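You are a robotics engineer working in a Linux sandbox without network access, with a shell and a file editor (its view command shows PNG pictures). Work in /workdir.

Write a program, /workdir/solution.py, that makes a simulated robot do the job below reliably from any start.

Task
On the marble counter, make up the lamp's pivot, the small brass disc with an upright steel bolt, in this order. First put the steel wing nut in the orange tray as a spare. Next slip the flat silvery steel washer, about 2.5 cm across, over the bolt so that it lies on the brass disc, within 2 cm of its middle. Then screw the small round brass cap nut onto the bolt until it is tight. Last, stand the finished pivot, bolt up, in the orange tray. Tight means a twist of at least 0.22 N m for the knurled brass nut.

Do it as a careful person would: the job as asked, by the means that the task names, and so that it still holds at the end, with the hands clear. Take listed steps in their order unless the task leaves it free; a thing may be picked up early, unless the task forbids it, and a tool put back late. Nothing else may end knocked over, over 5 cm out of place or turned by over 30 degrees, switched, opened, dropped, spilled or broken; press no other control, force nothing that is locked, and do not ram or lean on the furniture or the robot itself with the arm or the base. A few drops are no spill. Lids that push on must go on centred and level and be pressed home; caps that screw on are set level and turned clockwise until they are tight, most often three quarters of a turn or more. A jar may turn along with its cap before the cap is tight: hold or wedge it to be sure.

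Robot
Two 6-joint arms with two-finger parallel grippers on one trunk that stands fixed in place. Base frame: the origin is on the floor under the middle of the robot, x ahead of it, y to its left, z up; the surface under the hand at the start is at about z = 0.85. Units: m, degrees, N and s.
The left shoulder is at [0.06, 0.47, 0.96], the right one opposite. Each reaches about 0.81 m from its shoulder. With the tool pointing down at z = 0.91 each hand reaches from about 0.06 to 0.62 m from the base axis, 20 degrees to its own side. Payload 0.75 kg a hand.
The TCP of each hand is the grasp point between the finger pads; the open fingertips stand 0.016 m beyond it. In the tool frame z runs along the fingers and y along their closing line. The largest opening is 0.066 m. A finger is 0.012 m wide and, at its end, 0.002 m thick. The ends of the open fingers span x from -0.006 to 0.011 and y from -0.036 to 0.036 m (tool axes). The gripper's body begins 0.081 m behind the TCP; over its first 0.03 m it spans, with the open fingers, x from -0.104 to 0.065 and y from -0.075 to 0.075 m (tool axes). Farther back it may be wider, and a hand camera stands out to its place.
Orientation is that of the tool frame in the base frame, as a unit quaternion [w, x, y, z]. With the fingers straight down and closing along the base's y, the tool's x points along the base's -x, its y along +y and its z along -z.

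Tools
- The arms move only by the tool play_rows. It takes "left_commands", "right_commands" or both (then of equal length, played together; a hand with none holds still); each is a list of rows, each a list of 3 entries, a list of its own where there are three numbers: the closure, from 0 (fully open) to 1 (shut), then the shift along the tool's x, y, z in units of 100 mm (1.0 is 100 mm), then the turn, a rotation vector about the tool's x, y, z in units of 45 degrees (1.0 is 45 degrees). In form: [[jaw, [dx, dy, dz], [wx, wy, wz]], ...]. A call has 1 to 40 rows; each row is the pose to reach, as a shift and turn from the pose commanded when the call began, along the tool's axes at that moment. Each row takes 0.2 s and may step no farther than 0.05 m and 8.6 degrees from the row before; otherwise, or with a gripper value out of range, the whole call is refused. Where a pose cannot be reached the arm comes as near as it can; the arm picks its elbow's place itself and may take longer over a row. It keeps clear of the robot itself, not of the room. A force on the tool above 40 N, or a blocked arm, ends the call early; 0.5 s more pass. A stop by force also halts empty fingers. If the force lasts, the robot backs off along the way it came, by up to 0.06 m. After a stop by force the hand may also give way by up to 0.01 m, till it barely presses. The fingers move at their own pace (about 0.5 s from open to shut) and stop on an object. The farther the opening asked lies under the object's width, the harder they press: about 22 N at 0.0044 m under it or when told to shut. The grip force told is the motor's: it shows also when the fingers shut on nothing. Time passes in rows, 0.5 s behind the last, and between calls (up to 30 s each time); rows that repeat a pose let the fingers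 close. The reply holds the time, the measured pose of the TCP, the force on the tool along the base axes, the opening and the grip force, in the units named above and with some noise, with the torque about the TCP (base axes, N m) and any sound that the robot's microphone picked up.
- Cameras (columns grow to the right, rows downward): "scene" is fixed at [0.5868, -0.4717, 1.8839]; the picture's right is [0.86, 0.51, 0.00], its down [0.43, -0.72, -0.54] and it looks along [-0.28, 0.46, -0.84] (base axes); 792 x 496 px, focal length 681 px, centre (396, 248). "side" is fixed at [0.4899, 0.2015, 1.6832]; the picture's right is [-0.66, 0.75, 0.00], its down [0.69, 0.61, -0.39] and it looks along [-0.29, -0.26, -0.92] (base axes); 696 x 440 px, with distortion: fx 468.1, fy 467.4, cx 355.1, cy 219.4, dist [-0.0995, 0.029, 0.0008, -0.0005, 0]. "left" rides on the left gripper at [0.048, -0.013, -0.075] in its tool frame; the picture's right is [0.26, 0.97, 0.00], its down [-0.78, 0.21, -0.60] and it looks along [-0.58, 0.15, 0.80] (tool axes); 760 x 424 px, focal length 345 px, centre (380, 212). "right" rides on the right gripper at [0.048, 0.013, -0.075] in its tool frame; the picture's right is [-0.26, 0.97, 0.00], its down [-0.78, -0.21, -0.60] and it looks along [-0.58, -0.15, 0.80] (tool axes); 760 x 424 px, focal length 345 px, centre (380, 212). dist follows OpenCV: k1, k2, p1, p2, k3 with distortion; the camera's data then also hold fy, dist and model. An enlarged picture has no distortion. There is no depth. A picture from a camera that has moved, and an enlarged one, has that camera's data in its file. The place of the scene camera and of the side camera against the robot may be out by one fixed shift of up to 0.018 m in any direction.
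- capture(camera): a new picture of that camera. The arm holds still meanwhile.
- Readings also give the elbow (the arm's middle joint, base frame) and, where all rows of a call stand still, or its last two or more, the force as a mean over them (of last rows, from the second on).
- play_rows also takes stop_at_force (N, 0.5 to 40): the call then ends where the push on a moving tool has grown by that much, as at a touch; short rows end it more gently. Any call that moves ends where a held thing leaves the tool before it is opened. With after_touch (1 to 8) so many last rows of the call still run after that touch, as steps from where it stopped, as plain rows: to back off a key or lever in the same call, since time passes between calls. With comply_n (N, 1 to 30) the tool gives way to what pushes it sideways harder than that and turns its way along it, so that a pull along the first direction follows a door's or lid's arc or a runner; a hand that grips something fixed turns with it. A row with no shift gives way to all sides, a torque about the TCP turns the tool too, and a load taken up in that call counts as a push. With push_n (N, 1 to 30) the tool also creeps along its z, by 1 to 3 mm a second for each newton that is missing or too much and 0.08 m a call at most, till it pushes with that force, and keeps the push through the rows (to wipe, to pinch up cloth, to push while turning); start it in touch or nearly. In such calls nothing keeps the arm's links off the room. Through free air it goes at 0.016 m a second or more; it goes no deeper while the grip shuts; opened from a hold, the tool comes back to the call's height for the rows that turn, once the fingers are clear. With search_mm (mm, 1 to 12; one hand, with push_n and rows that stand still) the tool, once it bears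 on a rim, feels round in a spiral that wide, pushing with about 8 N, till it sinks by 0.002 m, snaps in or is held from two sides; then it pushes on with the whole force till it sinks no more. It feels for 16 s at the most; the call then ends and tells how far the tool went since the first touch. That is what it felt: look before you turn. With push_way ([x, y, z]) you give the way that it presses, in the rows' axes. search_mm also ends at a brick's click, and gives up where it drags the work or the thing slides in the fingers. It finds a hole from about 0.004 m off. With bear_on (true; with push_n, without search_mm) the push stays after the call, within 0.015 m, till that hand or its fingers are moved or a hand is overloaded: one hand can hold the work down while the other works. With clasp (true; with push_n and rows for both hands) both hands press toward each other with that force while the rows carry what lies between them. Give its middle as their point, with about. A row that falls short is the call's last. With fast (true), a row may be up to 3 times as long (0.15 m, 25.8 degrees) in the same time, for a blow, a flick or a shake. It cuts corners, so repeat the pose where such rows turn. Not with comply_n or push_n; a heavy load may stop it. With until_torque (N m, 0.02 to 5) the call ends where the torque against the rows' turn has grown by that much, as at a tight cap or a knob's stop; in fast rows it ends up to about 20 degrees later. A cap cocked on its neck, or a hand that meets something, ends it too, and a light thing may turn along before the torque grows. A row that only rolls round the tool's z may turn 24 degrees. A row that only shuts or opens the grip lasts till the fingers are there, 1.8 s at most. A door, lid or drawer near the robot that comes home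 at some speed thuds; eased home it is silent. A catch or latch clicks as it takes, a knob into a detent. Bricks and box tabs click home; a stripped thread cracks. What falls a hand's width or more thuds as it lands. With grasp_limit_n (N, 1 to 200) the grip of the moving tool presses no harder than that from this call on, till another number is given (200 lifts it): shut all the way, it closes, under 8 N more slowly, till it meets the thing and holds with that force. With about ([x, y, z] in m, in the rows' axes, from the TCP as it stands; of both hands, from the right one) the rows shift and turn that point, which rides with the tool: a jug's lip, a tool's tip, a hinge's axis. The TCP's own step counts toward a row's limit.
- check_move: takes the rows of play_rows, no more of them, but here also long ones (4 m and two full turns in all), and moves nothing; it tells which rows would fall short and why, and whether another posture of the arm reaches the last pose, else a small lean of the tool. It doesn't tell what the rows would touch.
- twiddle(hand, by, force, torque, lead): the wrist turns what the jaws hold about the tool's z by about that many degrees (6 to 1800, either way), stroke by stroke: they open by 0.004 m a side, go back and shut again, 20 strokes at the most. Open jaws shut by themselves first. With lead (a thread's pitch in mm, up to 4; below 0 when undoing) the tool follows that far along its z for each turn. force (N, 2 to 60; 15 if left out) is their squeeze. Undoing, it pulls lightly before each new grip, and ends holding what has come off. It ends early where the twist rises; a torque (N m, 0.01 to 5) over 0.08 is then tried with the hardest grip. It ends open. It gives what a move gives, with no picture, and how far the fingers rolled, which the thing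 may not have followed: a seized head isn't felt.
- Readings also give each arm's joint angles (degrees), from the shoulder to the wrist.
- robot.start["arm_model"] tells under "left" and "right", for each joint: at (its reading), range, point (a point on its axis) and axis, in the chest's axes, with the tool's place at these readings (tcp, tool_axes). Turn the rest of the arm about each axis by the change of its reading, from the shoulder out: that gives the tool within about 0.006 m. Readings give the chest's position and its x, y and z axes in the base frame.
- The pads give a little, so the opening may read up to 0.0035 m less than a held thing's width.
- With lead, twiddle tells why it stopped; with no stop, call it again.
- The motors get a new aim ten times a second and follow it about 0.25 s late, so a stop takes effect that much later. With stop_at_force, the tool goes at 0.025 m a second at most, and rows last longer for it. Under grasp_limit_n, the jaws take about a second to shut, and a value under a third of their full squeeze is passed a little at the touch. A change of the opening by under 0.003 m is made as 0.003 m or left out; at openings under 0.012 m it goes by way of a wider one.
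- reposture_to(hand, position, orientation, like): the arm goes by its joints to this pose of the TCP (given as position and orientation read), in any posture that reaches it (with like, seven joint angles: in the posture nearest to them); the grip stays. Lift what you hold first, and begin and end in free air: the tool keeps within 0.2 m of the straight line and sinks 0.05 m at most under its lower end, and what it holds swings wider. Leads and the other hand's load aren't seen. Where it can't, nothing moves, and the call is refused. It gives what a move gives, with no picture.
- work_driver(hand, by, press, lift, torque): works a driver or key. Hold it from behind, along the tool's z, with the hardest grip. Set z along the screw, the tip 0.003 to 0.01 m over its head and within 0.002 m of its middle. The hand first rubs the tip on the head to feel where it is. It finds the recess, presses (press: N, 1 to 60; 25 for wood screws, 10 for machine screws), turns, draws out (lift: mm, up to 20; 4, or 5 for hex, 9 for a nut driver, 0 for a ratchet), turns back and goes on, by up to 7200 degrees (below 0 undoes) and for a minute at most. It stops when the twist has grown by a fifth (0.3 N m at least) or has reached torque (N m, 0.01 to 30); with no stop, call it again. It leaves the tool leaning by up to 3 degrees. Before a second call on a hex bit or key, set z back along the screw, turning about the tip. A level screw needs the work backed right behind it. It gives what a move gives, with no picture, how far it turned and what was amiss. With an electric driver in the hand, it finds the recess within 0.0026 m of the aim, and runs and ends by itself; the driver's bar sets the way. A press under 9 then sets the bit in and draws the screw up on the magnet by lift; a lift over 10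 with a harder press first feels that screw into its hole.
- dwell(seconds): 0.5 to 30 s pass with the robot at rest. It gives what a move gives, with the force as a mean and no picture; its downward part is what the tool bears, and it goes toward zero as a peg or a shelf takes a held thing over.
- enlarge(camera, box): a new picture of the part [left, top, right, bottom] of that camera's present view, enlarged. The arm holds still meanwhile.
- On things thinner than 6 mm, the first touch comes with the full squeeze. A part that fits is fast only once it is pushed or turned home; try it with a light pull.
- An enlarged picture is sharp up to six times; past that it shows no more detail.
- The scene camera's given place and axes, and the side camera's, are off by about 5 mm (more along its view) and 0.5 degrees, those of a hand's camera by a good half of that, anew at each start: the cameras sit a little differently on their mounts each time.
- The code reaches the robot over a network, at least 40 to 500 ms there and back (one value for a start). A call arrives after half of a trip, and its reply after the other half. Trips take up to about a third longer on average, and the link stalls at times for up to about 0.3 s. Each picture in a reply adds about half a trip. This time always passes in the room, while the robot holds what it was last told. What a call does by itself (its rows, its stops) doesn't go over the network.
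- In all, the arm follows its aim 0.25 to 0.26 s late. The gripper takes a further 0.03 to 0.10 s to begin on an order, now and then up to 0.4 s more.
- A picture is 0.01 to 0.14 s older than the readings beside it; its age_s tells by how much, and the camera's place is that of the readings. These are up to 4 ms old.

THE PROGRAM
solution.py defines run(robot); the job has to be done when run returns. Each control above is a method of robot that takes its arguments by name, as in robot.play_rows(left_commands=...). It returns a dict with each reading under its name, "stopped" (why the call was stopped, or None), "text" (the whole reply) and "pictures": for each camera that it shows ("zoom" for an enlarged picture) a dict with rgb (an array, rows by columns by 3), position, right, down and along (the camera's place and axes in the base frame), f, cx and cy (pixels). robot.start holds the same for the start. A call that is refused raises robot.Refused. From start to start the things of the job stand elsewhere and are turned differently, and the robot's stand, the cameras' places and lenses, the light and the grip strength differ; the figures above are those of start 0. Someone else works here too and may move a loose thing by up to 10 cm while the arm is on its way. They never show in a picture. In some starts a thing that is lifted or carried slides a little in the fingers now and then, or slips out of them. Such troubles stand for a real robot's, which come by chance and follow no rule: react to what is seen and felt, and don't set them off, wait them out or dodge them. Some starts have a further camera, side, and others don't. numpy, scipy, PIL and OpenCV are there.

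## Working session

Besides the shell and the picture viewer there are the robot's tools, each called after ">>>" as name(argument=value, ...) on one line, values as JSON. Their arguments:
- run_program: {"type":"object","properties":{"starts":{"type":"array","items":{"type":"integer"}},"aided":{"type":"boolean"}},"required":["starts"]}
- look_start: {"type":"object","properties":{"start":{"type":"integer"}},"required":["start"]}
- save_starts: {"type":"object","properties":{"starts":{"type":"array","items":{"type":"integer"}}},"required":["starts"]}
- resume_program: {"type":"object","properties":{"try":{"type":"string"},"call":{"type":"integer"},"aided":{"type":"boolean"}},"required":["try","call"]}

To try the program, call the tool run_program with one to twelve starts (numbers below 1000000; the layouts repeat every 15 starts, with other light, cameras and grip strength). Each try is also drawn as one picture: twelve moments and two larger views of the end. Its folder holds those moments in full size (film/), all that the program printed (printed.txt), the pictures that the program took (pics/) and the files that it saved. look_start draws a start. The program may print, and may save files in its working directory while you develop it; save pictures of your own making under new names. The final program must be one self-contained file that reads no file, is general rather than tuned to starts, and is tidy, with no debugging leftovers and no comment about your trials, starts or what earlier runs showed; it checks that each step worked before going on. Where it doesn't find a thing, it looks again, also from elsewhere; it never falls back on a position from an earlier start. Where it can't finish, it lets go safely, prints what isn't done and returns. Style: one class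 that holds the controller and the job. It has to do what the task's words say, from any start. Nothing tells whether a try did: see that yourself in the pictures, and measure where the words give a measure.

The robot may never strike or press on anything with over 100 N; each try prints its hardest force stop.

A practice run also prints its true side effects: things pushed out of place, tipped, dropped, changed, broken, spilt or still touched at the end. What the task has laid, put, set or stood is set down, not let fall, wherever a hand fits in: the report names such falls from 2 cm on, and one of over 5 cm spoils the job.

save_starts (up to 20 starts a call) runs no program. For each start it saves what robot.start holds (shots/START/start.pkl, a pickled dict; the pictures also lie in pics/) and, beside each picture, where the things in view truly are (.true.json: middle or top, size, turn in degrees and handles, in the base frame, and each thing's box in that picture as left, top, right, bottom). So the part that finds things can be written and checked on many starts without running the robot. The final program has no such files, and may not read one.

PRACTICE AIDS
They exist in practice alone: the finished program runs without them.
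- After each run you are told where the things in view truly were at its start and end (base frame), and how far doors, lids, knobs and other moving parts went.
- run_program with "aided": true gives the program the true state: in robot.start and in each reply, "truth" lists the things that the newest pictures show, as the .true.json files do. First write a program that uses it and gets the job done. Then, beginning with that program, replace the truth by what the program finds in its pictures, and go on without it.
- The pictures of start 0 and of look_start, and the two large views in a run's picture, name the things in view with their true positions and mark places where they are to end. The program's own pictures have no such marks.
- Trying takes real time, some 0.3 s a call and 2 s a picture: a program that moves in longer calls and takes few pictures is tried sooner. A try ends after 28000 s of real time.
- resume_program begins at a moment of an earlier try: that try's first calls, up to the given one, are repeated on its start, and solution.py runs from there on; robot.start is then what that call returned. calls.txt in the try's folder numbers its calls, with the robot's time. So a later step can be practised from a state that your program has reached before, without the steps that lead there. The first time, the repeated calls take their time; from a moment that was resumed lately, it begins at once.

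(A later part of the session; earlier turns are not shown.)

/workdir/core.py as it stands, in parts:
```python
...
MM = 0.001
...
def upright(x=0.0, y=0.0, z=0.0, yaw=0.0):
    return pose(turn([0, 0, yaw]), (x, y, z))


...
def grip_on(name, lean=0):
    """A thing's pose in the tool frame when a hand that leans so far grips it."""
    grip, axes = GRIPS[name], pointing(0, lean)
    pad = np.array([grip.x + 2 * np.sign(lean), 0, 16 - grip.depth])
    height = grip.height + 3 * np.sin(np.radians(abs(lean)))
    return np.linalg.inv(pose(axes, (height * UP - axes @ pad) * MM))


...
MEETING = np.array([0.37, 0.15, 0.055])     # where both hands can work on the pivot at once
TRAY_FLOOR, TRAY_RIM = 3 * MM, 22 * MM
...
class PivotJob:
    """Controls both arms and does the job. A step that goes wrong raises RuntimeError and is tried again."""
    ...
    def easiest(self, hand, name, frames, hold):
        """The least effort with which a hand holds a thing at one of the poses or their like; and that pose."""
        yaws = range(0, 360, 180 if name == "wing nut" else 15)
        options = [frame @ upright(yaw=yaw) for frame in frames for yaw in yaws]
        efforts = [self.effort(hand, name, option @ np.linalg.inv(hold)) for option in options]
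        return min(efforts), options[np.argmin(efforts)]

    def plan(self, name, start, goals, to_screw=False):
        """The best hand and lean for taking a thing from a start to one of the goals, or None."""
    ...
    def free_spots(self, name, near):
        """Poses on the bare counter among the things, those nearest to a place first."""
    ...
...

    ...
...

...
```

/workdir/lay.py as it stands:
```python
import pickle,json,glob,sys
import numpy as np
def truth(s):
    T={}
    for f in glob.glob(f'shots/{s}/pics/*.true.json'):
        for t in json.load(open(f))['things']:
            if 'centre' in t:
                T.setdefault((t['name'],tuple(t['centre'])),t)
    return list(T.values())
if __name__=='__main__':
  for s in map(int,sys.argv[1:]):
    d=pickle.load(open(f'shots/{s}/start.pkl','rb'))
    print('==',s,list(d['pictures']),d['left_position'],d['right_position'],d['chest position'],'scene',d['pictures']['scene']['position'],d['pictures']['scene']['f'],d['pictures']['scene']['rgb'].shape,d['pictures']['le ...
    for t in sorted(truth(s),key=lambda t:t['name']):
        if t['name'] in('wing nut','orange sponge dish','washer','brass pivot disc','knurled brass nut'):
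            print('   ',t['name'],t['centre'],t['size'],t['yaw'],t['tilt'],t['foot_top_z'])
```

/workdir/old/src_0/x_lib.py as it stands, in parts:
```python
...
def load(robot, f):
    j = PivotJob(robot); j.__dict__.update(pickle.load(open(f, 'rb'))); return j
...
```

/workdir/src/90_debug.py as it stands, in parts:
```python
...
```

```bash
            raise RuntimeError(f"the fingers met something over the {name}")
        self.set_opening(hand, 0.0)
        if self.width(hand) < 8 * MM:
            raise RuntimeError(f"the fingers missed the {name}")
        self.held[hand], self.hold = name, hold

    def fetch(self, name, goals, to_screw=False):
        """Pick a thing up so that it can go to one of the goals, if need be by way of a free spot; return the hand."""
        start = self.things[name]
        way = self.plan(name, start, goals(start), to_screw)
        if way is None:
            stop = next((frame for frame in self.free_spots(name, MEETING if to_screw else MEETING * [1, 0, 0])
                         if self.plan(name, start, [frame]) and self.plan(name, frame, goals(frame), to_screw)), None)
            if stop is None:
                raise RuntimeError(f"the {name} is out of reach")
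            self.put(self.fetch(name, lambda _: [stop]), [stop])
            return self.fetch(name, goals, to_screw)
        self.pick(way[0], name, way[1])
        return way[0]

    def hover(self, hand, goals, base=None):
        """Carry the held thing to over the easiest of the goals, given in a base thing's frame; return that goal."""
        origin = self.things.get(base, np.eye(4))
        effort, goal = self.easiest(hand, self.held[hand], [origin @ goal for goal in goals], self.hold)
        if effort == np.inf:
            raise RuntimeError(f"the place for the {self.held[hand]} is out of reach")
        self.travel(hand, goal @ np.linalg.inv(self.hold))
        return np.linalg.inv(origin) @ goal

    def land(self, hand, goal, base=None):
        """Line the held thing up over the base's top and lower it to the goal; return the height left."""
        top = {"tray": TRAY_RIM, "pivot": BOLT_TOP, None: 0.0}[base] - goal[2, 3]
        for height, across in ((9 * MM, 1.2 * MM), (4 * MM, 0.4 * MM)):
            view = self.look(hand)
            self.sight_hold(view)
            if base:
                self.sight(view, base)
            tool = self.things.get(base, np.eye(4)) @ goal @ np.linalg.inv(self.hold)
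            self.settle(hand, shifted(tool, (top + height) * UP), across)
        return self.lower(hand, tool)

    def release(self, hand):
        """Open the fingers and lift them clear."""
        name, self.held[hand] = self.held[hand], None
        self.set_opening(hand, GRIPS[name].opening * MM if name else max(self.opening[hand], 44 * MM))
        self.travel(hand, self.where(hand))

    def put(self, hand, goals, base=None):
        """Set the held thing down at one of the goals, and see that it stands there."""
        name = self.held[hand]
        goal = self.hover(hand, goals, base)
        if self.land(hand, goal, base) > 4 * MM:
            raise RuntimeError(f"the {name} caught on something on its way down")
        self.feel_hold(hand)
        frame = self.where(hand) @ self.hold
        level = {"tray": TRAY_FLOOR, "pivot": DISC_TOP, None: 0.0}[base]
        self.things[name] = upright(*frame[:2, 3], level, heading(frame[:, 0]))
        self.release(hand)
        view = self.look(hand)
        for each in filter(None, (base, name)):
            self.sight(view, each)

    def clear_hands(self):
        """Set down whatever is carried, and lift both hands clear."""
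        for hand in HANDS:
            name = self.held[hand]
            if name:
                self.put(hand, self.free_spots(name, self.things[name][:3, 3])[:6])
            elif self.opening[hand] == 0 or self.headroom(hand, self.where(hand)) > 0.02:
                self.release(hand)
EOF
cat > src/60_job.py <<'EOF'

    # ------------------------------------------------------------ the steps

    def offset(self, name, base):
        """Where a thing stands in another's frame."""
        return carry(np.linalg.inv(self.things[base]), self.things[name][:3, 3])

    def move(self, name, goals, base):
        """Take a thing to one of the goals, which are given in a base thing's frame."""
        self.find(base, name)
        self.put(self.fetch(name, lambda _: [self.things[base] @ goal for goal in goals]), goals, base)

    def stow_wing_nut(self):
        """Put the wing nut at one end of the tray, which leaves the other for the pivot."""
        self.move("wing nut", [upright(end * MM, 0, TRAY_FLOOR, yaw)
                               for end in (-32, 32) for yaw in range(45, 136, 15)], "tray")

    def ready_pivot(self):
        """Have the pivot stand where the left hand can work on it from straight above."""
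        self.find("pivot")
        if not self.plan("cap nut", *self.screwing_place(self.things["pivot"]), to_screw=True):
            spots = [frame for frame in self.free_spots("pivot", MEETING)
                     if self.plan("cap nut", *self.screwing_place(frame), to_screw=True)][:3]
            if not spots:
                raise RuntimeError("there is no room to work on the pivot")
            self.put(self.fetch("pivot", lambda _: spots), spots)

    @staticmethod
    def screwing_place(pivot):
        return pivot @ upright(z=BOLT_TOP + 0.03), [pivot @ upright(z=BOLT_TOP)]

    def lay_washer(self):
        self.ready_pivot()
        self.move("washer", [upright(z=DISC_TOP + 3 * MM)], "pivot")
        if np.linalg.norm(self.offset("washer", "pivot")[:2]) > 3 * MM:
            raise RuntimeError("the washer is not round the bolt")
        del self.things["washer"]

    def wind_back(self):
        """Roll the left wrist back to its stop; return by how much."""
        angle = -WRIST_STOP - self.angles("left", self.where("left"))["roll"]
        self.roll("left", angle)
        return angle

    def stroke(self, force):
        """Turn the gripped nut as far as the wrist goes, pressing the pivot down so that it stays."""
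        self.press("left", force)
        self.roll("left", 2 * WRIST_STOP, PITCH, 8.0)
        self.press("left", -force)

    def start_nut(self):
        """Set the cap nut on the bolt and turn it until a light pull lifts the pivot along."""
        self.ready_pivot()
        self.find("cap nut")
        entry = upright(z=BOLT_TOP - 4 * MM)
        self.fetch("cap nut", lambda _: [self.things["pivot"] @ entry], to_screw=True)
        for _ in range(3):
            goal = self.hover("left", [entry], "pivot")
            self.look("left")
            self.land("left", goal @ upright(yaw=-self.wind_back()), "pivot")
            self.stroke(6)
            seated = self.where("left")
            self.settle("left", shifted(seated, 8 * MM * UP), 2 * MM)
            view = self.look("left")
            lifted = self.where("left") @ np.linalg.inv(seated) @ self.things["pivot"]
            stays, follows = (refit("pivot", [view], frame, 1.5 * MM)[1] for frame in (self.things["pivot"], lifted))
            if follows > stays:
                self.lower("left", seated)
                self.held["left"] = None
                self.set_opening("left", GRIPS["cap nut"].opening * MM)
                del self.things["cap nut"]
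                return
        raise RuntimeError("the cap nut does not take the thread")

    def nut_height(self, view):
        """How high the cap nut's foot stands on the bolt."""
        frame = self.things["pivot"] @ upright(z=(BOLT_TOP + THREAD_END) / 2)
        frame, quality, _ = fit([self.close_up(view, frame[:3, 3], 0.06)], SHAPES["cap nut"], frame, [0, 0, 8 * MM])
        if quality < 0.3:
            raise RuntimeError("the cap nut does not show on the bolt")
        return frame[2, 3]

    def run_nut_down(self):
        """Turn the nut, stroke by stroke, until it has reached the end of the thread."""
        self.ready_pivot()
        self.opening["left"] = GRIPS["cap nut"].opening * MM
        if self.headroom("left", self.where("left")) < 0.02:
            self.make_way("left")
            self.travel("left", tips_at(self.things["pivot"][:3, 3], pointing(0)))
        force, before = 9, BOLT_TOP
        for _ in range(16):
            self.roll("left", -self.angles("left", self.where("left"))["roll"])
            view = self.look("left")
            self.sight(view, "pivot", 6 * MM)
            height = self.nut_height(view)
            if height > before - 0.5 * MM:
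                if height < THREAD_END + 1.8 * MM:
                    return
                force = min(force + 2, 15)
            before = height
            yaw = heading(-self.where("left")[:, 0])
            self.things["pivot"] = upright(*self.things["pivot"][:3, 3], yaw)
            grip = upright(z=height - 2 * MM) @ np.linalg.inv(grip_on("cap nut"))
            shift, spin = self.miss("left", self.things["pivot"] @ grip)
            if np.linalg.norm(shift[:2]) > 2 * MM or not -3.5 * MM < shift[2] < 6 * MM or np.linalg.norm(spin) > 2:
                self.reach_round("left", "pivot", np.linalg.inv(grip), (0.012,))
            self.wind_back()
            self.set_opening("left", 0.0)
            if self.width("left") < 20 * MM:
                raise RuntimeError("the fingers missed the cap nut")
            self.stroke(force)
        raise RuntimeError("the cap nut does not run down")

    def offer(self, disc, shift, across):
        """Have the left hand bring the pivot to a shift from a pose."""
        self.settle("left", shifted(disc, shift) @ np.linalg.inv(self.hold), across, 1.5 * MM)
        self.feel_hold("left")

    def tighten(self):
        """Hold the disc by its rim in the right hand, and turn the nut with the left until it is tight."""
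        self.ready_pivot()
        self.fetch("pivot", lambda start: [start], to_screw=True)
        away = heading(MEETING - self.arms["right"][0])
        jaws = pointing(away, 47)
        axis, forward = -jaws[:, 0], jaws[:, 2]
        disc = pose(pointing(away - 75, -43, away) @ self.hold[:3, :3], MEETING)
        self.travel("left", shifted(disc, 0.03 * axis) @ np.linalg.inv(self.hold))
        self.sight_hold(self.look("left"))
        self.offer(disc, 0.03 * axis, 1.5 * MM)
        self.opening["right"] = OPENING
        self.travel("right", tips_at(MEETING - 0.07 * forward, jaws))
        try:
            for ahead in (-0.04, 0.0, 0.03):
                self.look("right")
                self.settle("right", tips_at(MEETING + ahead * forward, jaws), 2.5 * MM, 3 * MM)
            for above in (0.018, 0.009):
                self.sight_hold(self.look("left"))
                believed = self.where("left") @ self.hold
                seen, quality, _ = fit([self.look("right")], SHAPES["pivot"], believed, [5 * MM] * 3)
                if quality < GOOD_FIT["pivot"]:
                    raise RuntimeError("the disc does not show between the fingers")
                disc[:3, 3] = carry(self.where("right"), TIP + [2 * MM, 0, -0.03]) + (believed - seen)[:3, 3]
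                self.offer(disc, above * axis, 0.4 * MM)
            self.offer(disc, 0 * axis, MM)
            self.offer(disc, 0.012 * forward, MM)
            self.set_opening("right", 0.0)
            if self.width("right") < 58 * MM:
                raise RuntimeError("the fingers missed the disc's rim")
            twists = []
            for _ in range(14):
                self.roll("left", 5.0, pace=3.0)
                twists.append((np.array(self.state["left_wrist_torque"]) - self.state["right_wrist_torque"]) @ axis / 2)
        finally:
            self.set_opening("right", OPENING)
            for above in (0.0, 0.015, 0.03):
                self.offer(disc, above * axis, 2 * MM)
            self.settle("right", tips_at(MEETING - 0.07 * forward, jaws), 0.01, 0.01)
            self.park("right")
        print("Twist on the nut (N m):", np.round(twists, 2))
        self.clear_hands()
        return max(twists)

    def screw_nut(self):
        self.run_nut_down()
        if self.tighten() < TIGHT:
            raise RuntimeError("the cap nut is not tight yet")

    def stow_pivot(self):
        """Stand the pivot in the free end of the tray."""
        self.find("tray")
        end = np.sign(self.offset("wing nut", "tray")[0])
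        self.move("pivot", [upright(-16 * MM * end, 0, TRAY_FLOOR)], "tray")

    def withdraw(self):
        self.clear_hands()
        for hand in HANDS:
            self.park(hand)

    def attempt(self, step):
        """Do a step, starting afresh when it goes wrong; tell whether it worked."""
        for again in range(6):
            try:
                if again:
                    self.clear_hands()
                step()
                return True
            except (RuntimeError, self.robot.Refused) as trouble:
                print(f"Trouble: {trouble}.")
        return False

    def work(self):
        steps = [(self.survey, "find the things"),
                 (self.stow_wing_nut, "put the wing nut in the tray"),
                 (self.lay_washer, "slip the washer over the bolt"),
                 (self.start_nut, "start the cap nut on the bolt"),
                 (self.screw_nut, "screw the cap nut tight"),
                 (self.stow_pivot, "stand the pivot in the tray")]
        while steps and self.attempt(steps[0][0]):
            print(f"Done: {steps.pop(0)[1]}.")
        self.attempt(self.withdraw)
        for _, task in steps:
            print(f"Not done: {task}.")


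def run(robot):
    PivotJob(robot).work()
EOF
cat > src/90_debug.py <<'EOF'


import pickle, time as _time, traceback, io, os, builtins
np.set_printoptions(precision=2, suppress=True, linewidth=220)
_LOG, _OUT, _FITS, _STATES, _DEPTH = [], [], [], {}, [0]
_T0 = _time.time()
_NAMES = {'tray': 'orange sponge dish', 'pivot': 'brass pivot disc', 'cap nut': 'knurled brass nut', 'washer': 'washer', 'wing nut': 'wing nut'}
def say(*a): _OUT.append('%d %s' % (len(_LOG) - 1, ' ' * _DEPTH[0]) + ' '.join(str(x) for x in a))
def print(*a): builtins.print(*a); say('##', *a)
def mm(v): return '(' + ' '.join('%.1f' % (x * 1000) for x in v) + ')'
def r1(v, d=1): return '(' + ' '.join('%.*f' % (d, x) for x in v) + ')'
def _strip(o): return dict(o, pictures={c: {k: v for k, v in p.items() if k != 'rgb'} for c, p in o['pictures'].items()})
_call = PivotJob.call
def _logged(self, tool, **k):
    if not _LOG: _LOG.append(('start', {}, _strip(self.robot.start)))
    o = _call(self, tool, **k); _LOG.append((tool, k, _strip(o)))
    for p in o['pictures'].values(): p['n'] = len(_LOG) - 1
    extra = [l for l in o['text'].split('\n') if not l.startswith(('clock', 'left_', 'right_', 'chest', 'left joints', 'right joints', 'taken', 'stops so far')) and 'times; it has' not in l]
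    if extra: say('!!', tool, ' | '.join(extra)[:400])
    return o
PivotJob.call = _logged
_view_of = view_of
def view_of(p, f): return dict(_view_of(p, f), n=p.get('n'))
_fit = fit
def fit(views, solids, frame, spread, plane=np.eye(3)):
    r = _fit(views, solids, frame, spread, plane)
    _FITS.append(dict(at=len(_LOG) - 1, views=[(v['n'], v['K'], v['T'].copy()) for v in views], solids=solids, frame=frame.copy(), spread=spread, plane=plane, result=(r[0].copy(),) + r[1:])); return r
_locate = locate_camera
def locate_camera(v, m):
    ok = _locate(v, m)
    if not ok: say('!! not located', v['n'])
    return ok
def truth(job, name):
    for t in job.state.get('truth', []):
        if t['name'] == _NAMES.get(name) and 'centre' in t: return '%s@%s t%d y%d' % (name[:3], r1((np.array(t['centre']) - [0, 0, .85]) * 1000, 0), t['tilt'], t['yaw'])
    return ''
def st(j, h):
    s = j.state; T = j.where(h)
    return '%s tips%s z%s r%.0f lag%s F%s w%.1f' % (h[0].upper(), mm(carry(T, TIP)), r1(np.degrees(np.arcsin(T[:2, 2]))), -s[h + '_joint angles'][6], r1((j.aim[h] - j.read(h))[:3, 3] * 1000, 0), r1(s[h + '_wrist_force'], 0), s[h + '_width'] * 1000)
def q(): return 'q%.2f/%.2f' % _FITS[-1]['result'][1:]
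def _wrap(name, tell, before=None):
    f = getattr(PivotJob, name, None)
    if f is None: return
    def g(j, *a, **k):
        n = len(_LOG)
        if before:
            say('>', name, before(j, *a), 't%.0f' % (_time.time() - _T0)); _DEPTH[0] += 1
            _STATES[max(n - 1, 0)] = pickle.dumps({k: v for k, v in j.__dict__.items() if k not in ('robot', 'state', 'marble', 'first_pictures')})
        r = 'RAISED'
        try:
            r = f(j, *a, **k); return r
        finally:
            if before: _DEPTH[0] -= 1
            try:
                if tell: say(name, 'x%d' % (len(_LOG) - n), tell(j, r, *a))
            except Exception as e: say(name, 'RAISED' if isinstance(r, str) else repr(e), q())
    setattr(PivotJob, name, g)
for _n in ('survey', 'stow_wing_nut', 'lay_washer', 'start_nut', 'run_nut_down', 'tighten', 'stow_pivot', 'withdraw', 'clear_hands', 'put', 'pick', 'find'):
    _wrap(_n, None, lambda j, *a: ' '.join(str(x) for x in a if isinstance(x, (str, int))))
_wrap('survey', lambda j, r: ' '.join('%s%s' % (n, mm(f[:2, 3]) if f is not None else None) for n, f in j.things.items()))
_wrap('travel', lambda j, r, h, g: st(j, h) + ' ' + truth(j, j.held[h]))
_wrap('settle', lambda j, r, h, g, *a: 'miss' + mm(j.miss(h, g)[0]) + ' ' + st(j, h))
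_wrap('lower', lambda j, r, h, g, *a: 'miss' + mm(j.miss(h, g)[0]) + ' ' + st(j, h) + ' ' + truth(j, j.held[h]))
_wrap('press', lambda j, r, h, f: '%g ' % f + st(j, h))
_wrap('set_opening', lambda j, r, h, o: st(j, h) + ' grip%.0f' % j.state[h + '_grip_force'])
_wrap('stroke', lambda j, r, *a: truth(j, 'cap nut') + ' ' + truth(j, 'pivot'))
_wrap('sight', lambda j, r, v, n, *a: '%s %s at%s moved%s %s' % (n, q(), mm(j.things[n][:2, 3]), mm((_FITS[-1]['result'][0] - _FITS[-1]['frame'])[:2, 3]), truth(j, n)) + (' ' + truth(j, 'cap nut') if n == 'pivot' and 'cap nut' not in j.things else ''))
_wrap('sight_hold', lambda j, r, v: '%s hold%s up%s %s' % (q(), mm(j.hold[:3, 3]), r1(np.degrees(np.arcsin(j.hold[:2, 2]))), truth(j, j.held[v['hand']])))
_wrap('nut_height', lambda j, r, v: '%s %.1f' % (q(), r * 1000))
def resume(robot, folder, n):
    j = PivotJob.__new__(PivotJob); d = pickle.load(open('/workdir/runs/%s/debug.pkl' % folder, 'rb'))
    j.__dict__.update(pickle.loads(d['states'][n]), robot=robot, state=robot.start, first_pictures=d['first'], marble=tuple(m.astype(np.float32) for m in d['marble'])); return j
def run(robot):
    j = None
    try:
        if 'experiment' in globals():
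            j = prepare(robot); experiment(j)
        else:
            j = PivotJob(robot); j.work()
    except Exception: print(traceback.format_exc())
    say('real time %.0f' % (_time.time() - _T0), 'clock', j and j.state['clock'])
    open('out.txt', 'w').write('\n'.join(_OUT) + '\n')
    pickle.dump(_LOG, open('log.pkl', 'wb'))
    pickle.dump(dict(fits=_FITS, states=_STATES, first=j.first_pictures, marble=j.marble and [m.astype(np.float16) for m in j.marble]), open('debug.pkl', 'wb'))
EOF
cat > mk.sh <<'EOF'
cat src/10_geometry.py src/20_things.py src/25_chain.py src/30_arm.py src/40_look.py src/50_handle.py src/60_job.py > core.py
if [ "$1" = final ]; then cp core.py solution.py; else cat core.py src/90_debug.py $1 > solution.py; fi
python3 -m py_compile solution.py
EOF
mv src/x_* old/; sh mk.sh; df -h /workdir | tail -1; du -sh runs
```

```text
/dev/vda        252G  2.2G   79G   3% /
649M	runs
```

```bash
cd /workdir && cat > plan_test.py <<'EOF'
import pickle,time,sys
from core import *
from lay import truth
N={'tray':'orange sponge dish','pivot':'brass pivot disc','cap nut':'knurled brass nut','washer':'washer','wing nut':'wing nut'}
class R: pass
def job(s):
    r=R(); r.start=pickle.load(open(f'shots/{s}/start.pkl','rb')); j=PivotJob(r); T={t['name']:t for t in truth(s)}
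    j.things={n:upright(*T[t]['centre'][:2],0,T[t]['yaw']) if t in T else None for n,t in N.items()}
    j.area=np.percentile([f[:2,3] for f in j.things.values() if f is not None],[0,100],axis=0).T
    return j
def show(j,name,goals,screw=False):
    t=time.time(); w=j.plan(name,j.things[name],goals,screw)
    if not w: print(name,None,end=' | '); return None
    a=j.easiest(w[0],name,[j.things[name]],grip_on(name,w[1])); b=j.easiest(w[0],name,goals,grip_on(name,w[1]))
    print(name[:4],w[0][0],w[1],'%.1f %.1f (%.1fs)'%(a[0],b[0],time.time()-t),end=' | '); return b[1]
if __name__=='__main__':
  for s in range(15):
    j=job(s); print(s,end=': ')
    if any(f is None for f in j.things.values()): print('missing'); continue
    T=j.things
    g=show(j,'wing nut',[T['tray']@upright(e*MM,0,TRAY_FLOOR,y) for e in(-32,32) for y in range(45,136,15)])
    if g is not None: T['wing nut']=g
    show(j,'washer',[T['pivot']@upright(z=.008)]); del T['washer']
    print(j.plan('cap nut',*j.screwing_place(T['pivot']),to_screw=True) is not None,end=' ')
    show(j,'cap nut',[T['pivot']@upright(z=.056)],True); del T['cap nut']
    show(j,'pivot',[T['pivot']],True)
    show(j,'pivot',[T['tray']@upright(-.016*np.sign(j.offset('wing nut','tray')[0]),0,.003)]); print(len(j.free_spots('pivot',MEETING)))
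EOF
python3 plan_test.py
```

```text
0: wing l 10 0.0 2.2 (0.3s) | wash l 0 0.0 1.5 (0.2s) | True cap  l 0 0.0 0.0 (0.1s) | pivo l 0 0.0 0.0 (0.1s) | pivo l 10 0.0 0.5 (0.3s) | 12
1: wing r -20 0.6 1.4 (0.2s) | wash l 0 0.0 1.5 (0.2s) | True cap  l 0 0.0 0.0 (0.1s) | pivo l 0 0.0 0.0 (0.1s) | pivo l 20 0.0 0.2 (0.3s) | 12
2: wing r 0 0.0 1.7 (0.2s) | wash l 0 0.0 1.5 (0.2s) | True cap  l 0 0.0 0.0 (0.1s) | pivo l 0 0.0 0.0 (0.1s) | pivo l 40 0.2 0.0 (0.2s) | 12
3: wing l 0 0.3 2.3 (0.2s) | wash l 0 0.0 1.5 (0.3s) | True cap  l 0 0.0 0.0 (0.1s) | pivo l 0 0.0 0.0 (0.1s) | pivo l 20 0.0 0.0 (0.3s) | 12
4: wing l 0 0.0 1.6 (0.2s) | wash l 0 0.0 1.5 (0.3s) | True cap  l 0 0.0 0.0 (0.1s) | pivo l 0 0.0 0.0 (0.1s) | pivo l 10 0.0 0.0 (0.3s) | 12
5: wing r 0 0.0 1.6 (0.2s) | wash l 0 0.0 1.5 (0.3s) | True cap  l 0 0.0 0.0 (0.1s) | pivo l 0 0.0 0.0 (0.1s) | pivo l 30 0.1 0.1 (0.3s) | 12
6: wing l 30 0.3 1.5 (0.2s) | wash l 0 0.1 1.5 (0.3s) | True cap  l 0 0.0 0.0 (0.1s) | pivo l 0 0.0 0.0 (0.1s) | pivo l 20 0.0 0.9 (0.3s) | 12
7: wing l 0 0.3 1.6 (0.3s) | wash l 0 0.0 1.5 (0.3s) | True cap  l 0 0.0 0.0 (0.1s) | pivo l 0 0.0 0.0 (0.1s) | pivo l 0 0.0 0.1 (0.3s) | 12
8: wing r 0 0.2 1.6 (0.2s) | wash l 0 0.0 1.5 (0.3s) | True cap  l 0 0.0 0.0 (0.1s) | pivo l 0 0.0 0.0 (0.1s) | pivo l 20 0.0 0.8 (0.3s) | 12
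9: wing r 0 0.1 1.6 (0.2s) | wash l 0 0.0 1.5 (0.3s) | True cap  l 0 0.0 0.0 (0.1s) | pivo l 0 0.0 0.0 (0.1s) | pivo r 30 0.0 0.0 (0.3s) | 12
10: wing r 30 0.1 1.8 (0.2s) | wash l 0 0.0 1.5 (0.3s) | True cap  l 0 0.0 0.0 (0.1s) | pivo l 0 0.0 0.0 (0.1s) | pivo l 40 0.2 0.2 (0.3s) | 12
11: wing r 30 0.1 1.6 (0.2s) | wash l 0 0.0 1.5 (0.3s) | True cap  l 0 0.0 0.0 (0.1s) | pivo l 0 0.0 0.0 (0.1s) | pivo r 20 0.5 0.0 (0.3s) | 12
12: wing r -20 0.5 1.5 (0.2s) | wash l 0 0.0 1.5 (0.2s) | True cap  l 0 0.0 0.0 (0.1s) | pivo l 0 0.0 0.0 (0.1s) | pivo r 30 0.5 0.0 (0.3s) | 12
13: wing l 10 0.0 2.2 (0.2s) | wash l 0 0.0 1.5 (0.3s) | True cap  l 0 0.0 0.0 (0.1s) | pivo l 0 0.0 0.0 (0.0s) | pivo l 20 0.0 0.0 (0.3s) | 12
14: wing r 0 0.3 1.6 (0.2s) | wash l 0 0.0 1.5 (0.3s) | True cap  l 0 0.0 0.0 (0.1s) | pivo l 0 0.0 0.0 (0.1s) | pivo l 10 0.0 0.3 (0.3s) | 12
```

>>> run_program(starts=[3,1,10,6], aided=true)

```text
start 3: the program ran to its end; ended at 308 s after 265 calls; force stops 0; side effects: none; picture: runs/016_start3/film.png
truly, at the start (base frame, m): wing nut middle [0.447, 0.071, 0.86], turned -148.0 degrees; orange sponge dish middle [0.332, -0.063, 0.861], turned 88.0 degrees; washer middle [0.367, 0.043, 0.851], turned -88.0 degrees; brass pivot disc middle [0.408, 0.17, 0.88], turned -119.0 degrees; orange sponge dish top [0.332, -0.063, 0.853], turned 88.0 degrees; knurled brass nut middle [0.33, 0.2, 0.859], turned -90.0 degrees; plywood offcut middle [0.303, -0.302, 0.856], turned -90.0 degrees; lamp arm middle [0.483, 0.338, 0.882], turned -172.0 degrees; lamp arm middle [0.473, 0.418, 0.882], turned -166.0 degrees; crumpled clear wrapper middle [0.6, 0.083, 0.854]; two-pin lamp plug middle [0.599, 0.257, 0.857], turned -90.0 degrees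; wood block middle [0.666, 0.013, 0.861], turned -90.0 degrees; brass hub cover middle [0.652, 0.362, 0.913], turned -172.0 degrees
truly, at the end (base frame, m): wing nut middle [0.334, -0.031, 0.864], turned 178.0 degrees; orange sponge dish middle [0.332, -0.064, 0.861], turned 88.0 degrees; washer middle [0.408, 0.169, 0.856], turned -74.0 degrees; brass pivot disc middle [0.408, 0.17, 0.88], turned -121.0 degrees; orange sponge dish top [0.332, -0.064, 0.853], turned 88.0 degrees; knurled brass nut middle [0.408, 0.17, 0.916], turned 108.0 degrees; plywood offcut middle [0.303, -0.302, 0.856], turned -90.0 degrees; lamp arm middle [0.483, 0.338, 0.882], turned -172.0 degrees; lamp arm middle [0.473, 0.418, 0.882], turned -166.0 degrees; two-pin lamp plug middle [0.599, 0.257, 0.857], turned -90.0 degrees; crumpled clear wrapper middle [0.6, 0.083, 0.854]; long brown board middle [0.681, 0.25, 0.877], turned -75.0 degrees; brass hub cover middle [0.652, 0.362, 0.913], turned -172.0 degrees; wood block middle [0.666, 0.013, 0.861], turned -90.0 degrees; pale wood strip middle [0.74, 0.185, 0.884], turned -77.0 degrees; white carrier bag middle [0.435, 0.599, 0.877]
truly, parts that move: left cupboard door turns from 0 (shut) to 100 (open) degrees: 2.2 at the start, 2.2 to 2.2 on the way, 2.2 at the end
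Done: find the things.
Done: put the wing nut in the tray.
Done: slip the washer over the bolt.
Done: start the cap nut on the bolt.
Trouble: the left wrist was stopped.
Trouble: the left hand was stopped on its way.
Trouble: the left hand was stopped on its way.
Trouble: the left hand was stopped on its way.
Trouble: the left hand was stopped on its way.
Trouble: the left hand was stopped on its way.
Trouble: the left hand was stopped on its way.
Trouble: the left hand was stopped on its way.
Trouble: the left hand was stopped on its way.
Trouble: the left hand was stopped on its way.
Trouble: the left hand was stopped on its way.
Trouble: the left hand was stopped on its way.
Not done: screw the cap nut tight.
Not done: stand the pivot in the tray.

start 1: the program ran to its end; ended at 267 s after 249 calls; force stops 0; side effects: none; picture: runs/016_start1/film.png
truly, at the start (base frame, m): wing nut middle [0.37, 0.029, 0.86], turned 112.0 degrees; orange sponge dish middle [0.338, -0.083, 0.861], turned -166.0 degrees; washer middle [0.283, 0.155, 0.851], turned 48.0 degrees; brass pivot disc middle [0.392, 0.106, 0.88], turned -68.0 degrees; orange sponge dish top [0.338, -0.083, 0.853], turned -166.0 degrees; knurled brass nut middle [0.33, 0.2, 0.859], turned -90.0 degrees; lamp arm middle [0.483, 0.338, 0.882], turned -172.0 degrees; lamp arm middle [0.473, 0.418, 0.882], turned -166.0 degrees; plywood offcut middle [0.303, -0.302, 0.856], turned -90.0 degrees; two-pin lamp plug middle [0.599, 0.256, 0.857], turned -90.0 degrees; brass hub cover middle [0.652, 0.362, 0.913], turned -172.0 degrees; crumpled clear wrapper middle [0.6, 0.083, 0.854]; long brown board middle [0.681, 0.25, 0.877], turned -75.0 degrees; white carrier bag middle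 [0.435, 0.599, 0.877]; wood block middle [0.666, 0.013, 0.861], turned -90.0 degrees
truly, at the end (base frame, m): wing nut middle [0.342, 0.015, 0.86], turned 119.0 degrees; orange sponge dish middle [0.338, -0.083, 0.861], turned -166.0 degrees; washer middle [0.283, 0.155, 0.851], turned 48.0 degrees; brass pivot disc middle [0.392, 0.106, 0.88], turned -68.0 degrees; orange sponge dish top [0.338, -0.083, 0.853], turned -166.0 degrees; knurled brass nut middle [0.33, 0.2, 0.859], turned -90.0 degrees; lamp arm middle [0.473, 0.418, 0.882], turned -166.0 degrees; lamp arm middle [0.483, 0.338, 0.882], turned -172.0 degrees; white carrier bag middle [0.435, 0.599, 0.877]; plywood offcut middle [0.303, -0.302, 0.856], turned -90.0 degrees; two-pin lamp plug middle [0.599, 0.256, 0.857], turned -90.0 degrees; brass hub cover middle [0.652, 0.362, 0.913], turned -172.0 degrees; crumpled clear wrapper middle [0.6, 0.083, 0.854]; heat gun middle [0.422, 0.7, 0.881], turned -98.0 degrees; wood block middle [0.666, 0.013, 0.861], turned -90.0 degrees; heat gun cord middle [0.279, 0.433, 0.585]
Done: find the things.
Trouble: the right hand was stopped on its way.
Trouble: the right hand was stopped on its way.
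Trouble: the right hand was stopped on its way.
Trouble: the right hand was stopped on its way.
Trouble: the right hand was stopped on its way.
Trouble: the right hand was stopped on its way.
Trouble: the right hand was stopped on its way.
Trouble: the right hand was stopped on its way.
Trouble: the right hand was stopped on its way.
Trouble: the right hand was stopped on its way.
Trouble: the right hand was stopped on its way.
Trouble: the right hand was stopped on its way.
Not done: put the wing nut in the tray.
Not done: slip the washer over the bolt.
Not done: start the cap nut on the bolt.
Not done: screw the cap nut tight.
Not done: stand the pivot in the tray.

start 10: the program ran to its end; ended at 247 s after 172 calls; force stops 0; side effects: none; picture: runs/016_start10/film.png
truly, at the start (base frame, m): wing nut middle [0.469, 0.02, 0.86], turned -163.0 degrees; orange sponge dish middle [0.362, -0.136, 0.861], turned 95.0 degrees; washer middle [0.327, 0.099, 0.851], turned -135.0 degrees; brass pivot disc middle [0.454, 0.099, 0.88], turned -40.0 degrees; orange sponge dish top [0.362, -0.136, 0.853], turned 95.0 degrees; knurled brass nut middle [0.38, 0.15, 0.859], turned -90.0 degrees; plywood offcut middle [0.353, -0.352, 0.856], turned -90.0 degrees; lamp arm middle [0.533, 0.288, 0.882], turned -172.0 degrees; crumpled clear wrapper middle [0.65, 0.033, 0.854]; lamp arm middle [0.523, 0.368, 0.882], turned -166.0 degrees; wood block middle [0.716, -0.037, 0.861], turned -90.0 degrees
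truly, at the end (base frame, m): wing nut middle [0.469, 0.02, 0.86], turned -163.0 degrees; orange sponge dish middle [0.362, -0.136, 0.861], turned 95.0 degrees; washer middle [0.327, 0.099, 0.851], turned -135.0 degrees; brass pivot disc middle [0.454, 0.099, 0.88], turned -40.0 degrees; orange sponge dish top [0.362, -0.136, 0.853], turned 95.0 degrees; plywood offcut middle [0.353, -0.352, 0.856], turned -90.0 degrees; knurled brass nut middle [0.38, 0.15, 0.859], turned -90.0 degrees; lamp arm middle [0.523, 0.368, 0.882], turned -166.0 degrees; white carrier bag middle [0.485, 0.549, 0.877]; lamp arm middle [0.533, 0.288, 0.882], turned -172.0 degrees; heat gun middle [0.472, 0.65, 0.881], turned -98.0 degrees; heat gun cord middle [0.329, 0.383, 0.585]
Done: find the things.
Trouble: the wing nut is not where it was expected.
Trouble: the wing nut is not where it was expected.
Trouble: the wing nut is not where it was expected.
Trouble: the wing nut is not where it was expected.
Trouble: the wing nut is not where it was expected.
Trouble: the wing nut is not where it was expected.
Not done: put the wing nut in the tray.
Not done: slip the washer over the bolt.
Not done: start the cap nut on the bolt.
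Not done: screw the cap nut tight.
Not done: stand the pivot in the tray.

start 6: the program ran to its end; ended at 97 s after 61 calls; force stops 0; side effects: none; picture: runs/016_start6/film.png
truly, at the start (base frame, m): wing nut middle [0.3, 0.063, 0.86], turned -13.0 degrees; orange sponge dish middle [0.413, -0.071, 0.861], turned 72.0 degrees; washer middle [0.284, 0.168, 0.851], turned 144.0 degrees; brass pivot disc middle [0.369, 0.126, 0.88], turned -94.0 degrees; orange sponge dish top [0.413, -0.071, 0.853], turned 72.0 degrees; knurled brass nut middle [0.33, 0.2, 0.859], turned -90.0 degrees; lamp arm middle [0.483, 0.338, 0.882], turned -172.0 degrees; plywood offcut middle [0.303, -0.302, 0.856], turned -90.0 degrees; lamp arm middle [0.473, 0.418, 0.882], turned -166.0 degrees; crumpled clear wrapper middle [0.6, 0.083, 0.854]; two-pin lamp plug middle [0.599, 0.256, 0.857], turned -90.0 degrees; wood block middle [0.666, 0.013, 0.861], turned -90.0 degrees; brass hub cover middle [0.652, 0.362, 0.913], turned -172.0 degrees
truly, at the end (base frame, m): wing nut middle [0.3, 0.063, 0.86], turned -13.0 degrees; orange sponge dish middle [0.413, -0.071, 0.861], turned 72.0 degrees; washer middle [0.284, 0.168, 0.851], turned 144.0 degrees; brass pivot disc middle [0.369, 0.126, 0.88], turned -94.0 degrees; orange sponge dish top [0.413, -0.071, 0.853], turned 72.0 degrees; plywood offcut middle [0.303, -0.302, 0.856], turned -90.0 degrees; knurled brass nut middle [0.33, 0.2, 0.859], turned -90.0 degrees; lamp arm middle [0.483, 0.338, 0.882], turned -172.0 degrees; crumpled clear wrapper middle [0.6, 0.083, 0.854]; two-pin lamp plug middle [0.599, 0.256, 0.857], turned -90.0 degrees; lamp arm middle [0.473, 0.418, 0.882], turned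 -166.0 degrees; long brown board middle [0.681, 0.25, 0.877], turned -75.0 degrees; brass hub cover middle [0.652, 0.362, 0.913], turned -172.0 degrees; wood block middle [0.666, 0.013, 0.861], turned -90.0 degrees
Done: find the things.
Trouble: the wing nut is not where it was expected.
Trouble: the left hand was stopped on its way.
Trouble: the left hand was stopped on its way.
Trouble: the left hand was stopped on its way.
Trouble: the left hand was stopped on its way.
Trouble: the left hand was stopped on its way.
Trouble: the left hand was stopped on its way.
Trouble: the left hand was stopped on its way.
Trouble: the left hand was stopped on its way.
Trouble: the left hand was stopped on its way.
Trouble: the left hand was stopped on its way.
Trouble: the left hand was stopped on its way.
Not done: put the wing nut in the tray.
Not done: slip the washer over the bolt.
Not done: start the cap nut on the bolt.
Not done: screw the cap nut tight.
Not done: stand the pivot in the tray.
```

```bash
cd /workdir; cut -c1-200 runs/016_start3/out.txt | head -112
```

```text
-1 > survey  t0
30 survey x31 tray(330.3 -61.9) pivot(406.1 172.3) cap nut(327.0 202.0) washer(365.8 44.1) wing nut(445.6 73.0)
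30 ## Done: find the things.
30 > stow_wing_nut  t64
30  > find tray wing nut t64
30  > pick left wing nut 0 t65
33   travel x3 R tips(251.2 -377.2 161.6) z(-0.3 0.6) r-25 lag(-1 -3 -0) F(10 5 6) w65.9 
35   travel x2 L tips(447.6 74.0 101.5) z(-0.0 -0.1) r-79 lag(-2 -1 -1) F(-20 22 -9) w25.5 
38   sight x1 wing nut q0.63/1.00 at(445.9 73.3) moved(0.3 0.2) win@(447 71 10) t0 y-148
44   settle x6 miss(-0.4 0.7 -0.0) L tips(446.3 72.6 37.0) z(-0.1 -0.3) r-78 lag(2 1 18) F(20 -22 1) w25.5
47   sight x1 wing nut q0.53/1.00 at(445.9 73.1) moved(0.0 -0.2) win@(447 71 10) t0 y-148
51   settle x4 miss(0.3 -1.3 2.6) L tips(445.6 74.4 11.4) z(-0.1 0.3) r-78 lag(-2 -1 -2) F(-13 14 -1) w25.5
54   sight x1 wing nut q0.47/1.00 at(446.0 73.0) moved(0.1 -0.1) win@(447 71 10) t0 y-148
56   settle x2 miss(-0.3 0.3 0.6) L tips(446.4 72.7 7.4) z(-0.2 0.2) r-78 lag(-2 -1 -0) F(7 -6 5) w25.5
59   lower x3 miss(0.6 0.5 1.6) L tips(445.4 72.5 0.4) z(0.0 -0.1) r-78 lag(-1 -0 -0) F(10 -10 8) w25.9 
60   set_opening x1 L tips(445.3 72.6 0.4) z(0.0 -0.1) r-78 lag(-1 -0 -0) F(-6 9 1) w11.8 grip25
60  > put left tray t131
65   travel x5 L tips(332.3 -28.1 35.7) z(-0.1 0.3) r-61 lag(-1 -2 0) F(-9 18 -2) w11.8 win@(336 -29 43) t2 y178
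68   sight_hold x1 q0.65/0.88 hold(3.2 -0.1 17.4) up(-1.8 -0.0) win@(336 -30 42) t2 y178
68   sight x0 tray q0.84/0.37 at(330.6 -62.3) moved(0.3 -0.4) tra@(332 -63 11) t0 y88
71   settle x3 miss(-0.7 -0.2 1.7) L tips(332.6 -30.1 30.7) z(1.6 0.4) r-61 lag(-1 -2 23) F(4 -8 -6) w11.8
74   sight_hold x1 q0.65/0.87 hold(3.0 -0.3 16.7) up(-0.9 -0.0) win@(334 -31 38) t2 y177
74   sight x0 tray q0.68/0.53 at(330.9 -61.6) moved(0.3 0.7) tra@(332 -63 11) t0 y88
79   settle x5 miss(-0.2 0.2 1.4) L tips(332.1 -29.6 25.3) z(0.8 0.0) r-61 lag(-1 2 2) F(-0 1 1) w11.8
88   press x1 -4 L tips(333.0 -30.5 6.2) z(1.2 -0.4) r-61 lag(-1 -1 -3) F(-3 7 4) w11.8
88   lower x9 miss(-1.2 1.2 -2.5) L tips(333.0 -30.5 6.2) z(1.2 -0.4) r-61 lag(-1 -1 -3) F(-3 7 4) w11.8 win@(334 -31 13) t0 y178
89   set_opening x1 L tips(332.3 -31.2 6.2) z(1.1 -0.6) r-61 lag(-1 0 -3) F(-5 10 2) w24.8 grip0
91   travel x2 L tips(332.8 -31.0 100.9) z(3.0 -4.1) r-61 lag(-1 -0 -1) F(-14 25 -8) w24.8 
94   sight x1 tray q0.90/0.55 at(330.8 -63.0) moved(-0.2 -1.4) tra@(332 -64 11) t0 y88
95   sight x1 wing nut q0.76/1.00 at(333.9 -30.1) moved(1.1 0.7) win@(334 -31 14) t0 y178
95 ## Done: put the wing nut in the tray.
95 > lay_washer  t205
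95  > find pivot t205
95  > find pivot washer t205
95  > pick left washer 0 t205
98   travel x3 L tips(365.3 41.5 100.0) z(0.1 0.0) r5 lag(0 3 16) F(10 -15 -0) w37.7 
101   sight x1 washer q0.94/1.00 at(365.9 44.3) moved(0.1 0.2) was@(367 43 1) t0 y-88
103   settle x2 miss(-0.3 -1.1 -1.5) L tips(366.2 45.4 36.5) z(-0.1 0.1) r6 lag(-0 1 -7) F(2 -4 7) w37.7
106   sight x1 washer q0.92/1.00 at(365.9 44.4) moved(0.0 0.1) was@(367 43 1) t0 y-88
108   settle x2 miss(-0.5 -0.7 1.5) L tips(366.5 45.1 10.5) z(-0.1 -0.1) r5 lag(-2 0 -5) F(4 -4 6) w37.7
111   sight x1 washer q0.93/1.00 at(366.0 44.2) moved(0.1 -0.2) was@(367 43 1) t0 y-88
115   settle x4 miss(0.1 0.6 1.2) L tips(365.9 43.7 4.8) z(-0.0 -0.1) r5 lag(-0 -1 -2) F(-1 3 3) w37.7
121   press x1 -4 L tips(366.6 43.2 0.7) z(0.5 -0.5) r5 lag(-2 0 -7) F(-1 2 8) w37.7
121   lower x6 miss(-0.6 1.0 -3.2) L tips(366.6 43.2 0.7) z(0.5 -0.5) r5 lag(-2 0 -7) F(-1 2 8) w37.7 
122   set_opening x1 L tips(367.2 43.6 0.6) z(0.6 -0.5) r5 lag(-2 0 -7) F(-3 5 6) w22.9 grip25
122  > put left pivot t245
126   travel x4 L tips(406.0 170.6 77.2) z(-0.1 0.1) r4 lag(0 2 11) F(16 -14 2) w22.9 was@(406 170 79) t2 y-72
129   sight_hold x1 q0.82/0.84 hold(4.3 0.2 15.2) up(-1.0 -0.0) was@(406 170 79) t2 y-72
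130   sight x1 pivot q0.76/0.93 at(406.0 172.2) moved(-0.1 -0.1) piv@(408 170 30) t0 y-119
131   settle x1 miss(1.0 0.3 -1.7) L tips(406.0 170.7 70.0) z(-0.0 -0.5) r4 lag(0 2 11) F(15 -13 2) w22.9
134   sight_hold x1 q0.85/0.83 hold(4.1 0.1 15.8) up(-0.6 0.0) was@(407 170 71) t1 y-72
135   sight x1 pivot q0.74/0.93 at(405.9 172.2) moved(-0.1 0.1) piv@(408 170 30) t0 y-119
140   settle x5 miss(0.2 -0.1 -1.4) L tips(406.6 171.3 65.3) z(0.7 -0.7) r4 lag(0 -0 5) F(-2 3 -4) w22.9
161   lower x21 miss(0.3 -0.5 -0.3) L tips(406.5 171.7 8.2) z(0.6 -0.4) r4 lag(-2 -0 -6) F(3 -2 5) w22.9 was@(407 170 9) t1 y-73
162   set_opening x1 L tips(406.1 171.8 6.7) z(0.4 -0.4) r4 lag(-2 -0 -4) F(0 -0 5) w37.7 grip0
164   travel x2 L tips(405.1 171.8 96.8) z(0.1 -0.3) r4 lag(1 0 3) F(1 -2 1) w37.7 
167   sight x1 pivot q0.86/0.93 at(406.0 172.3) moved(0.1 0.1) piv@(408 170 30) t0 y-119
168   sight x1 washer q0.60/1.00 at(405.3 172.7) moved(-0.4 0.0) was@(407 170 6) t0 y-73
168 ## Done: slip the washer over the bolt.
168 > start_nut  t335
168  > find pivot t335
168  > find cap nut t335
168  > pick left cap nut 0 t335
169   travel x1 L tips(326.6 202.4 102.0) z(0.1 -0.1) r-0 lag(-1 1 6) F(12 -11 2) w44.0 
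172   sight x1 cap nut q0.64/1.00 at(327.0 201.7) moved(-0.1 -0.2) cap@(330 200 9) t0 y-90
174   settle x2 miss(-0.6 0.5 -1.3) L tips(326.2 202.6 37.8) z(0.4 -0.3) r0 lag(-1 1 -6) F(2 -0 7) w44.0
177   sight x1 cap nut q0.63/1.00 at(327.3 201.6) moved(0.3 -0.1) cap@(330 200 9) t0 y-90
178   settle x1 miss(-0.5 0.3 -2.5) L tips(326.3 202.8 16.0) z(-0.0 0.1) r0 lag(-2 1 -6) F(0 0 7) w44.0
181   sight x1 cap nut q0.65/1.00 at(327.2 201.6) moved(-0.1 0.0) cap@(330 200 9) t0 y-90
183   settle x2 miss(0.1 0.0 -0.6) L tips(325.6 203.0 8.1) z(0.1 -0.2) r-0 lag(-2 1 -7) F(1 -1 6) w44.0
185   lower x2 miss(0.2 0.3 -0.4) L tips(325.6 202.7 1.9) z(0.0 -0.0) r-0 lag(-1 2 -6) F(1 -1 6) w44.0 
186   set_opening x1 L tips(325.7 202.8 1.4) z(0.1 -0.2) r-0 lag(-2 2 -6) F(2 -2 9) w26.3 grip25
190  travel x4 L tips(402.5 174.0 80.7) z(0.1 -0.3) r3 lag(2 -0 -1) F(-14 11 -3) w26.3 cap@(406 171 88) t0 y-89
196  sight_hold x1 q0.57/0.50 hold(0.1 0.4 18.5) up(-0.0 -0.0) cap@(410 168 88) t0 y68
197  sight x1 pivot q0.72/0.95 at(405.8 172.5) moved(-0.2 0.2) piv@(408 170 30) t0 y-119
203  settle x6 miss(0.7 -0.4 0.7) L tips(406.5 170.5 70.8) z(-0.3 0.3) r-154 lag(1 -0 4) F(-8 7 -5) w26.3
206  sight_hold x1 q0.57/0.52 hold(0.3 0.5 17.9) up(-0.0 -0.0) cap@(408 169 79) t0 y67
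207  sight x1 pivot q0.69/0.93 at(405.8 172.6) moved(-0.1 0.1) piv@(408 170 30) t0 y-119
213  settle x6 miss(0.1 -0.4 1.2) L tips(407.0 170.8 64.7) z(0.1 0.0) r-154 lag(-0 -0 2) F(7 -5 4) w26.3
222  press x1 -4 L tips(407.8 169.8 59.5) z(0.6 -0.5) r-154 lag(-2 1 -8) F(-1 1 8) w26.3
222  lower x9 miss(-0.6 0.7 -1.6) L tips(407.8 169.8 59.5) z(0.6 -0.5) r-154 lag(-2 1 -8) F(-1 1 8) w26.3 cap@(409 169 67) t0 y67
223  press x1 6 L tips(407.9 169.8 59.4) z(0.6 -0.5) r-154 lag(-3 3 -15) F(3 -2 16) w26.3
226  press x1 -6 L tips(407.3 171.2 56.6) z(0.3 -0.3) r166 lag(0 1 -7) F(2 -2 10) w26.3
226  stroke x4 cap@(408 170 66) t0 y108 piv@(408 170 30) t0 y-120
228  settle x2 miss(1.1 -0.1 1.6) L tips(406.3 171.4 63.0) z(0.1 -0.2) r166 lag(3 -1 15) F(5 -4 -6) w26.3
235  lower x5 miss(-1.0 0.3 -0.1) L tips(408.3 171.0 56.7) z(0.6 -0.6) r166 lag(-2 1 -6) F(3 -2 6) w26.3 cap@(408 170 66) t0 y108
236  set_opening x1 L tips(407.1 171.8 54.8) z(0.4 -0.4) r166 lag(-1 0 -4) F(-2 2 2) w44.0 grip0
236 ## Done: start the cap nut on the bolt.
236 > run_nut_down  t487
236  > find pivot t487
237  !! play_rows left hand out of reach, approached as far as the arm can: row 1 (row 1: joint 6 at its end (1 is at the shoulder); short by 0.001 m and 9.0 degrees)
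237 ## Trouble: the left wrist was stopped.
237 > clear_hands  t488
238  set_opening x1 L tips(406.6 171.0 54.4) z(0.6 -0.2) r175 lag(0 0 0) F(3 -1 4) w44.0 grip0
241  travel x3 L tips(406.4 169.2 99.9) z(0.2 -0.0) r175 lag(-0 2 12) F(14 -12 2) w44.0 
241 > run_nut_down  t494
241  > find pivot t494
242  !! play_rows left hand out of reach, approached as far as the arm can: row 2 (row 2: joint 6 at its end (1 is at the shoulder); short by 0.003 m and 7.0 degrees)
243  !! play_rows left hand out of reach, approached as far as the arm can: row 2 (row 2: joint 6 at its end (1 is at the shoulder); short by 0.001 m and 7.0 degrees)
243  travel x2 L tips(405.0 168.5 99.6) z(0.6 0.2) r175 lag(0 0 0) F(5 -4 -3) w44.0 
243 ## Trouble: the left hand was stopped on its way.
243 > clear_hands  t497
243 > run_nut_down  t497
243  > find pivot t497
244  !! play_rows left hand out of reach, approached as far as the arm can: row 2 (row 2: joint 6 at its end (1 is at the shoulder); short by 0.001 m and 7.0 degrees)
245  !! play_rows left hand out of reach, approached as far as the arm can: row 2 (row 2: joint 6 at its end (1 is at the shoulder); short by 0.002 m and 7.0 degrees)
245  travel x2 L tips(403.7 167.2 99.7) z(0.9 0.5) r175 lag(0 0 0) F(9 -6 -2) w44.0 
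245 ## Trouble: the left hand was stopped on its way.
245 > clear_hands  t499
245 > run_nut_down  t499
245  > find pivot t499
246  !! play_rows left hand out of reach, approached as far as the arm can: row 2 (row 2: joint 6 at its end (1 is at the shoulder); short by 0.001 m and 7.0 degrees)
```

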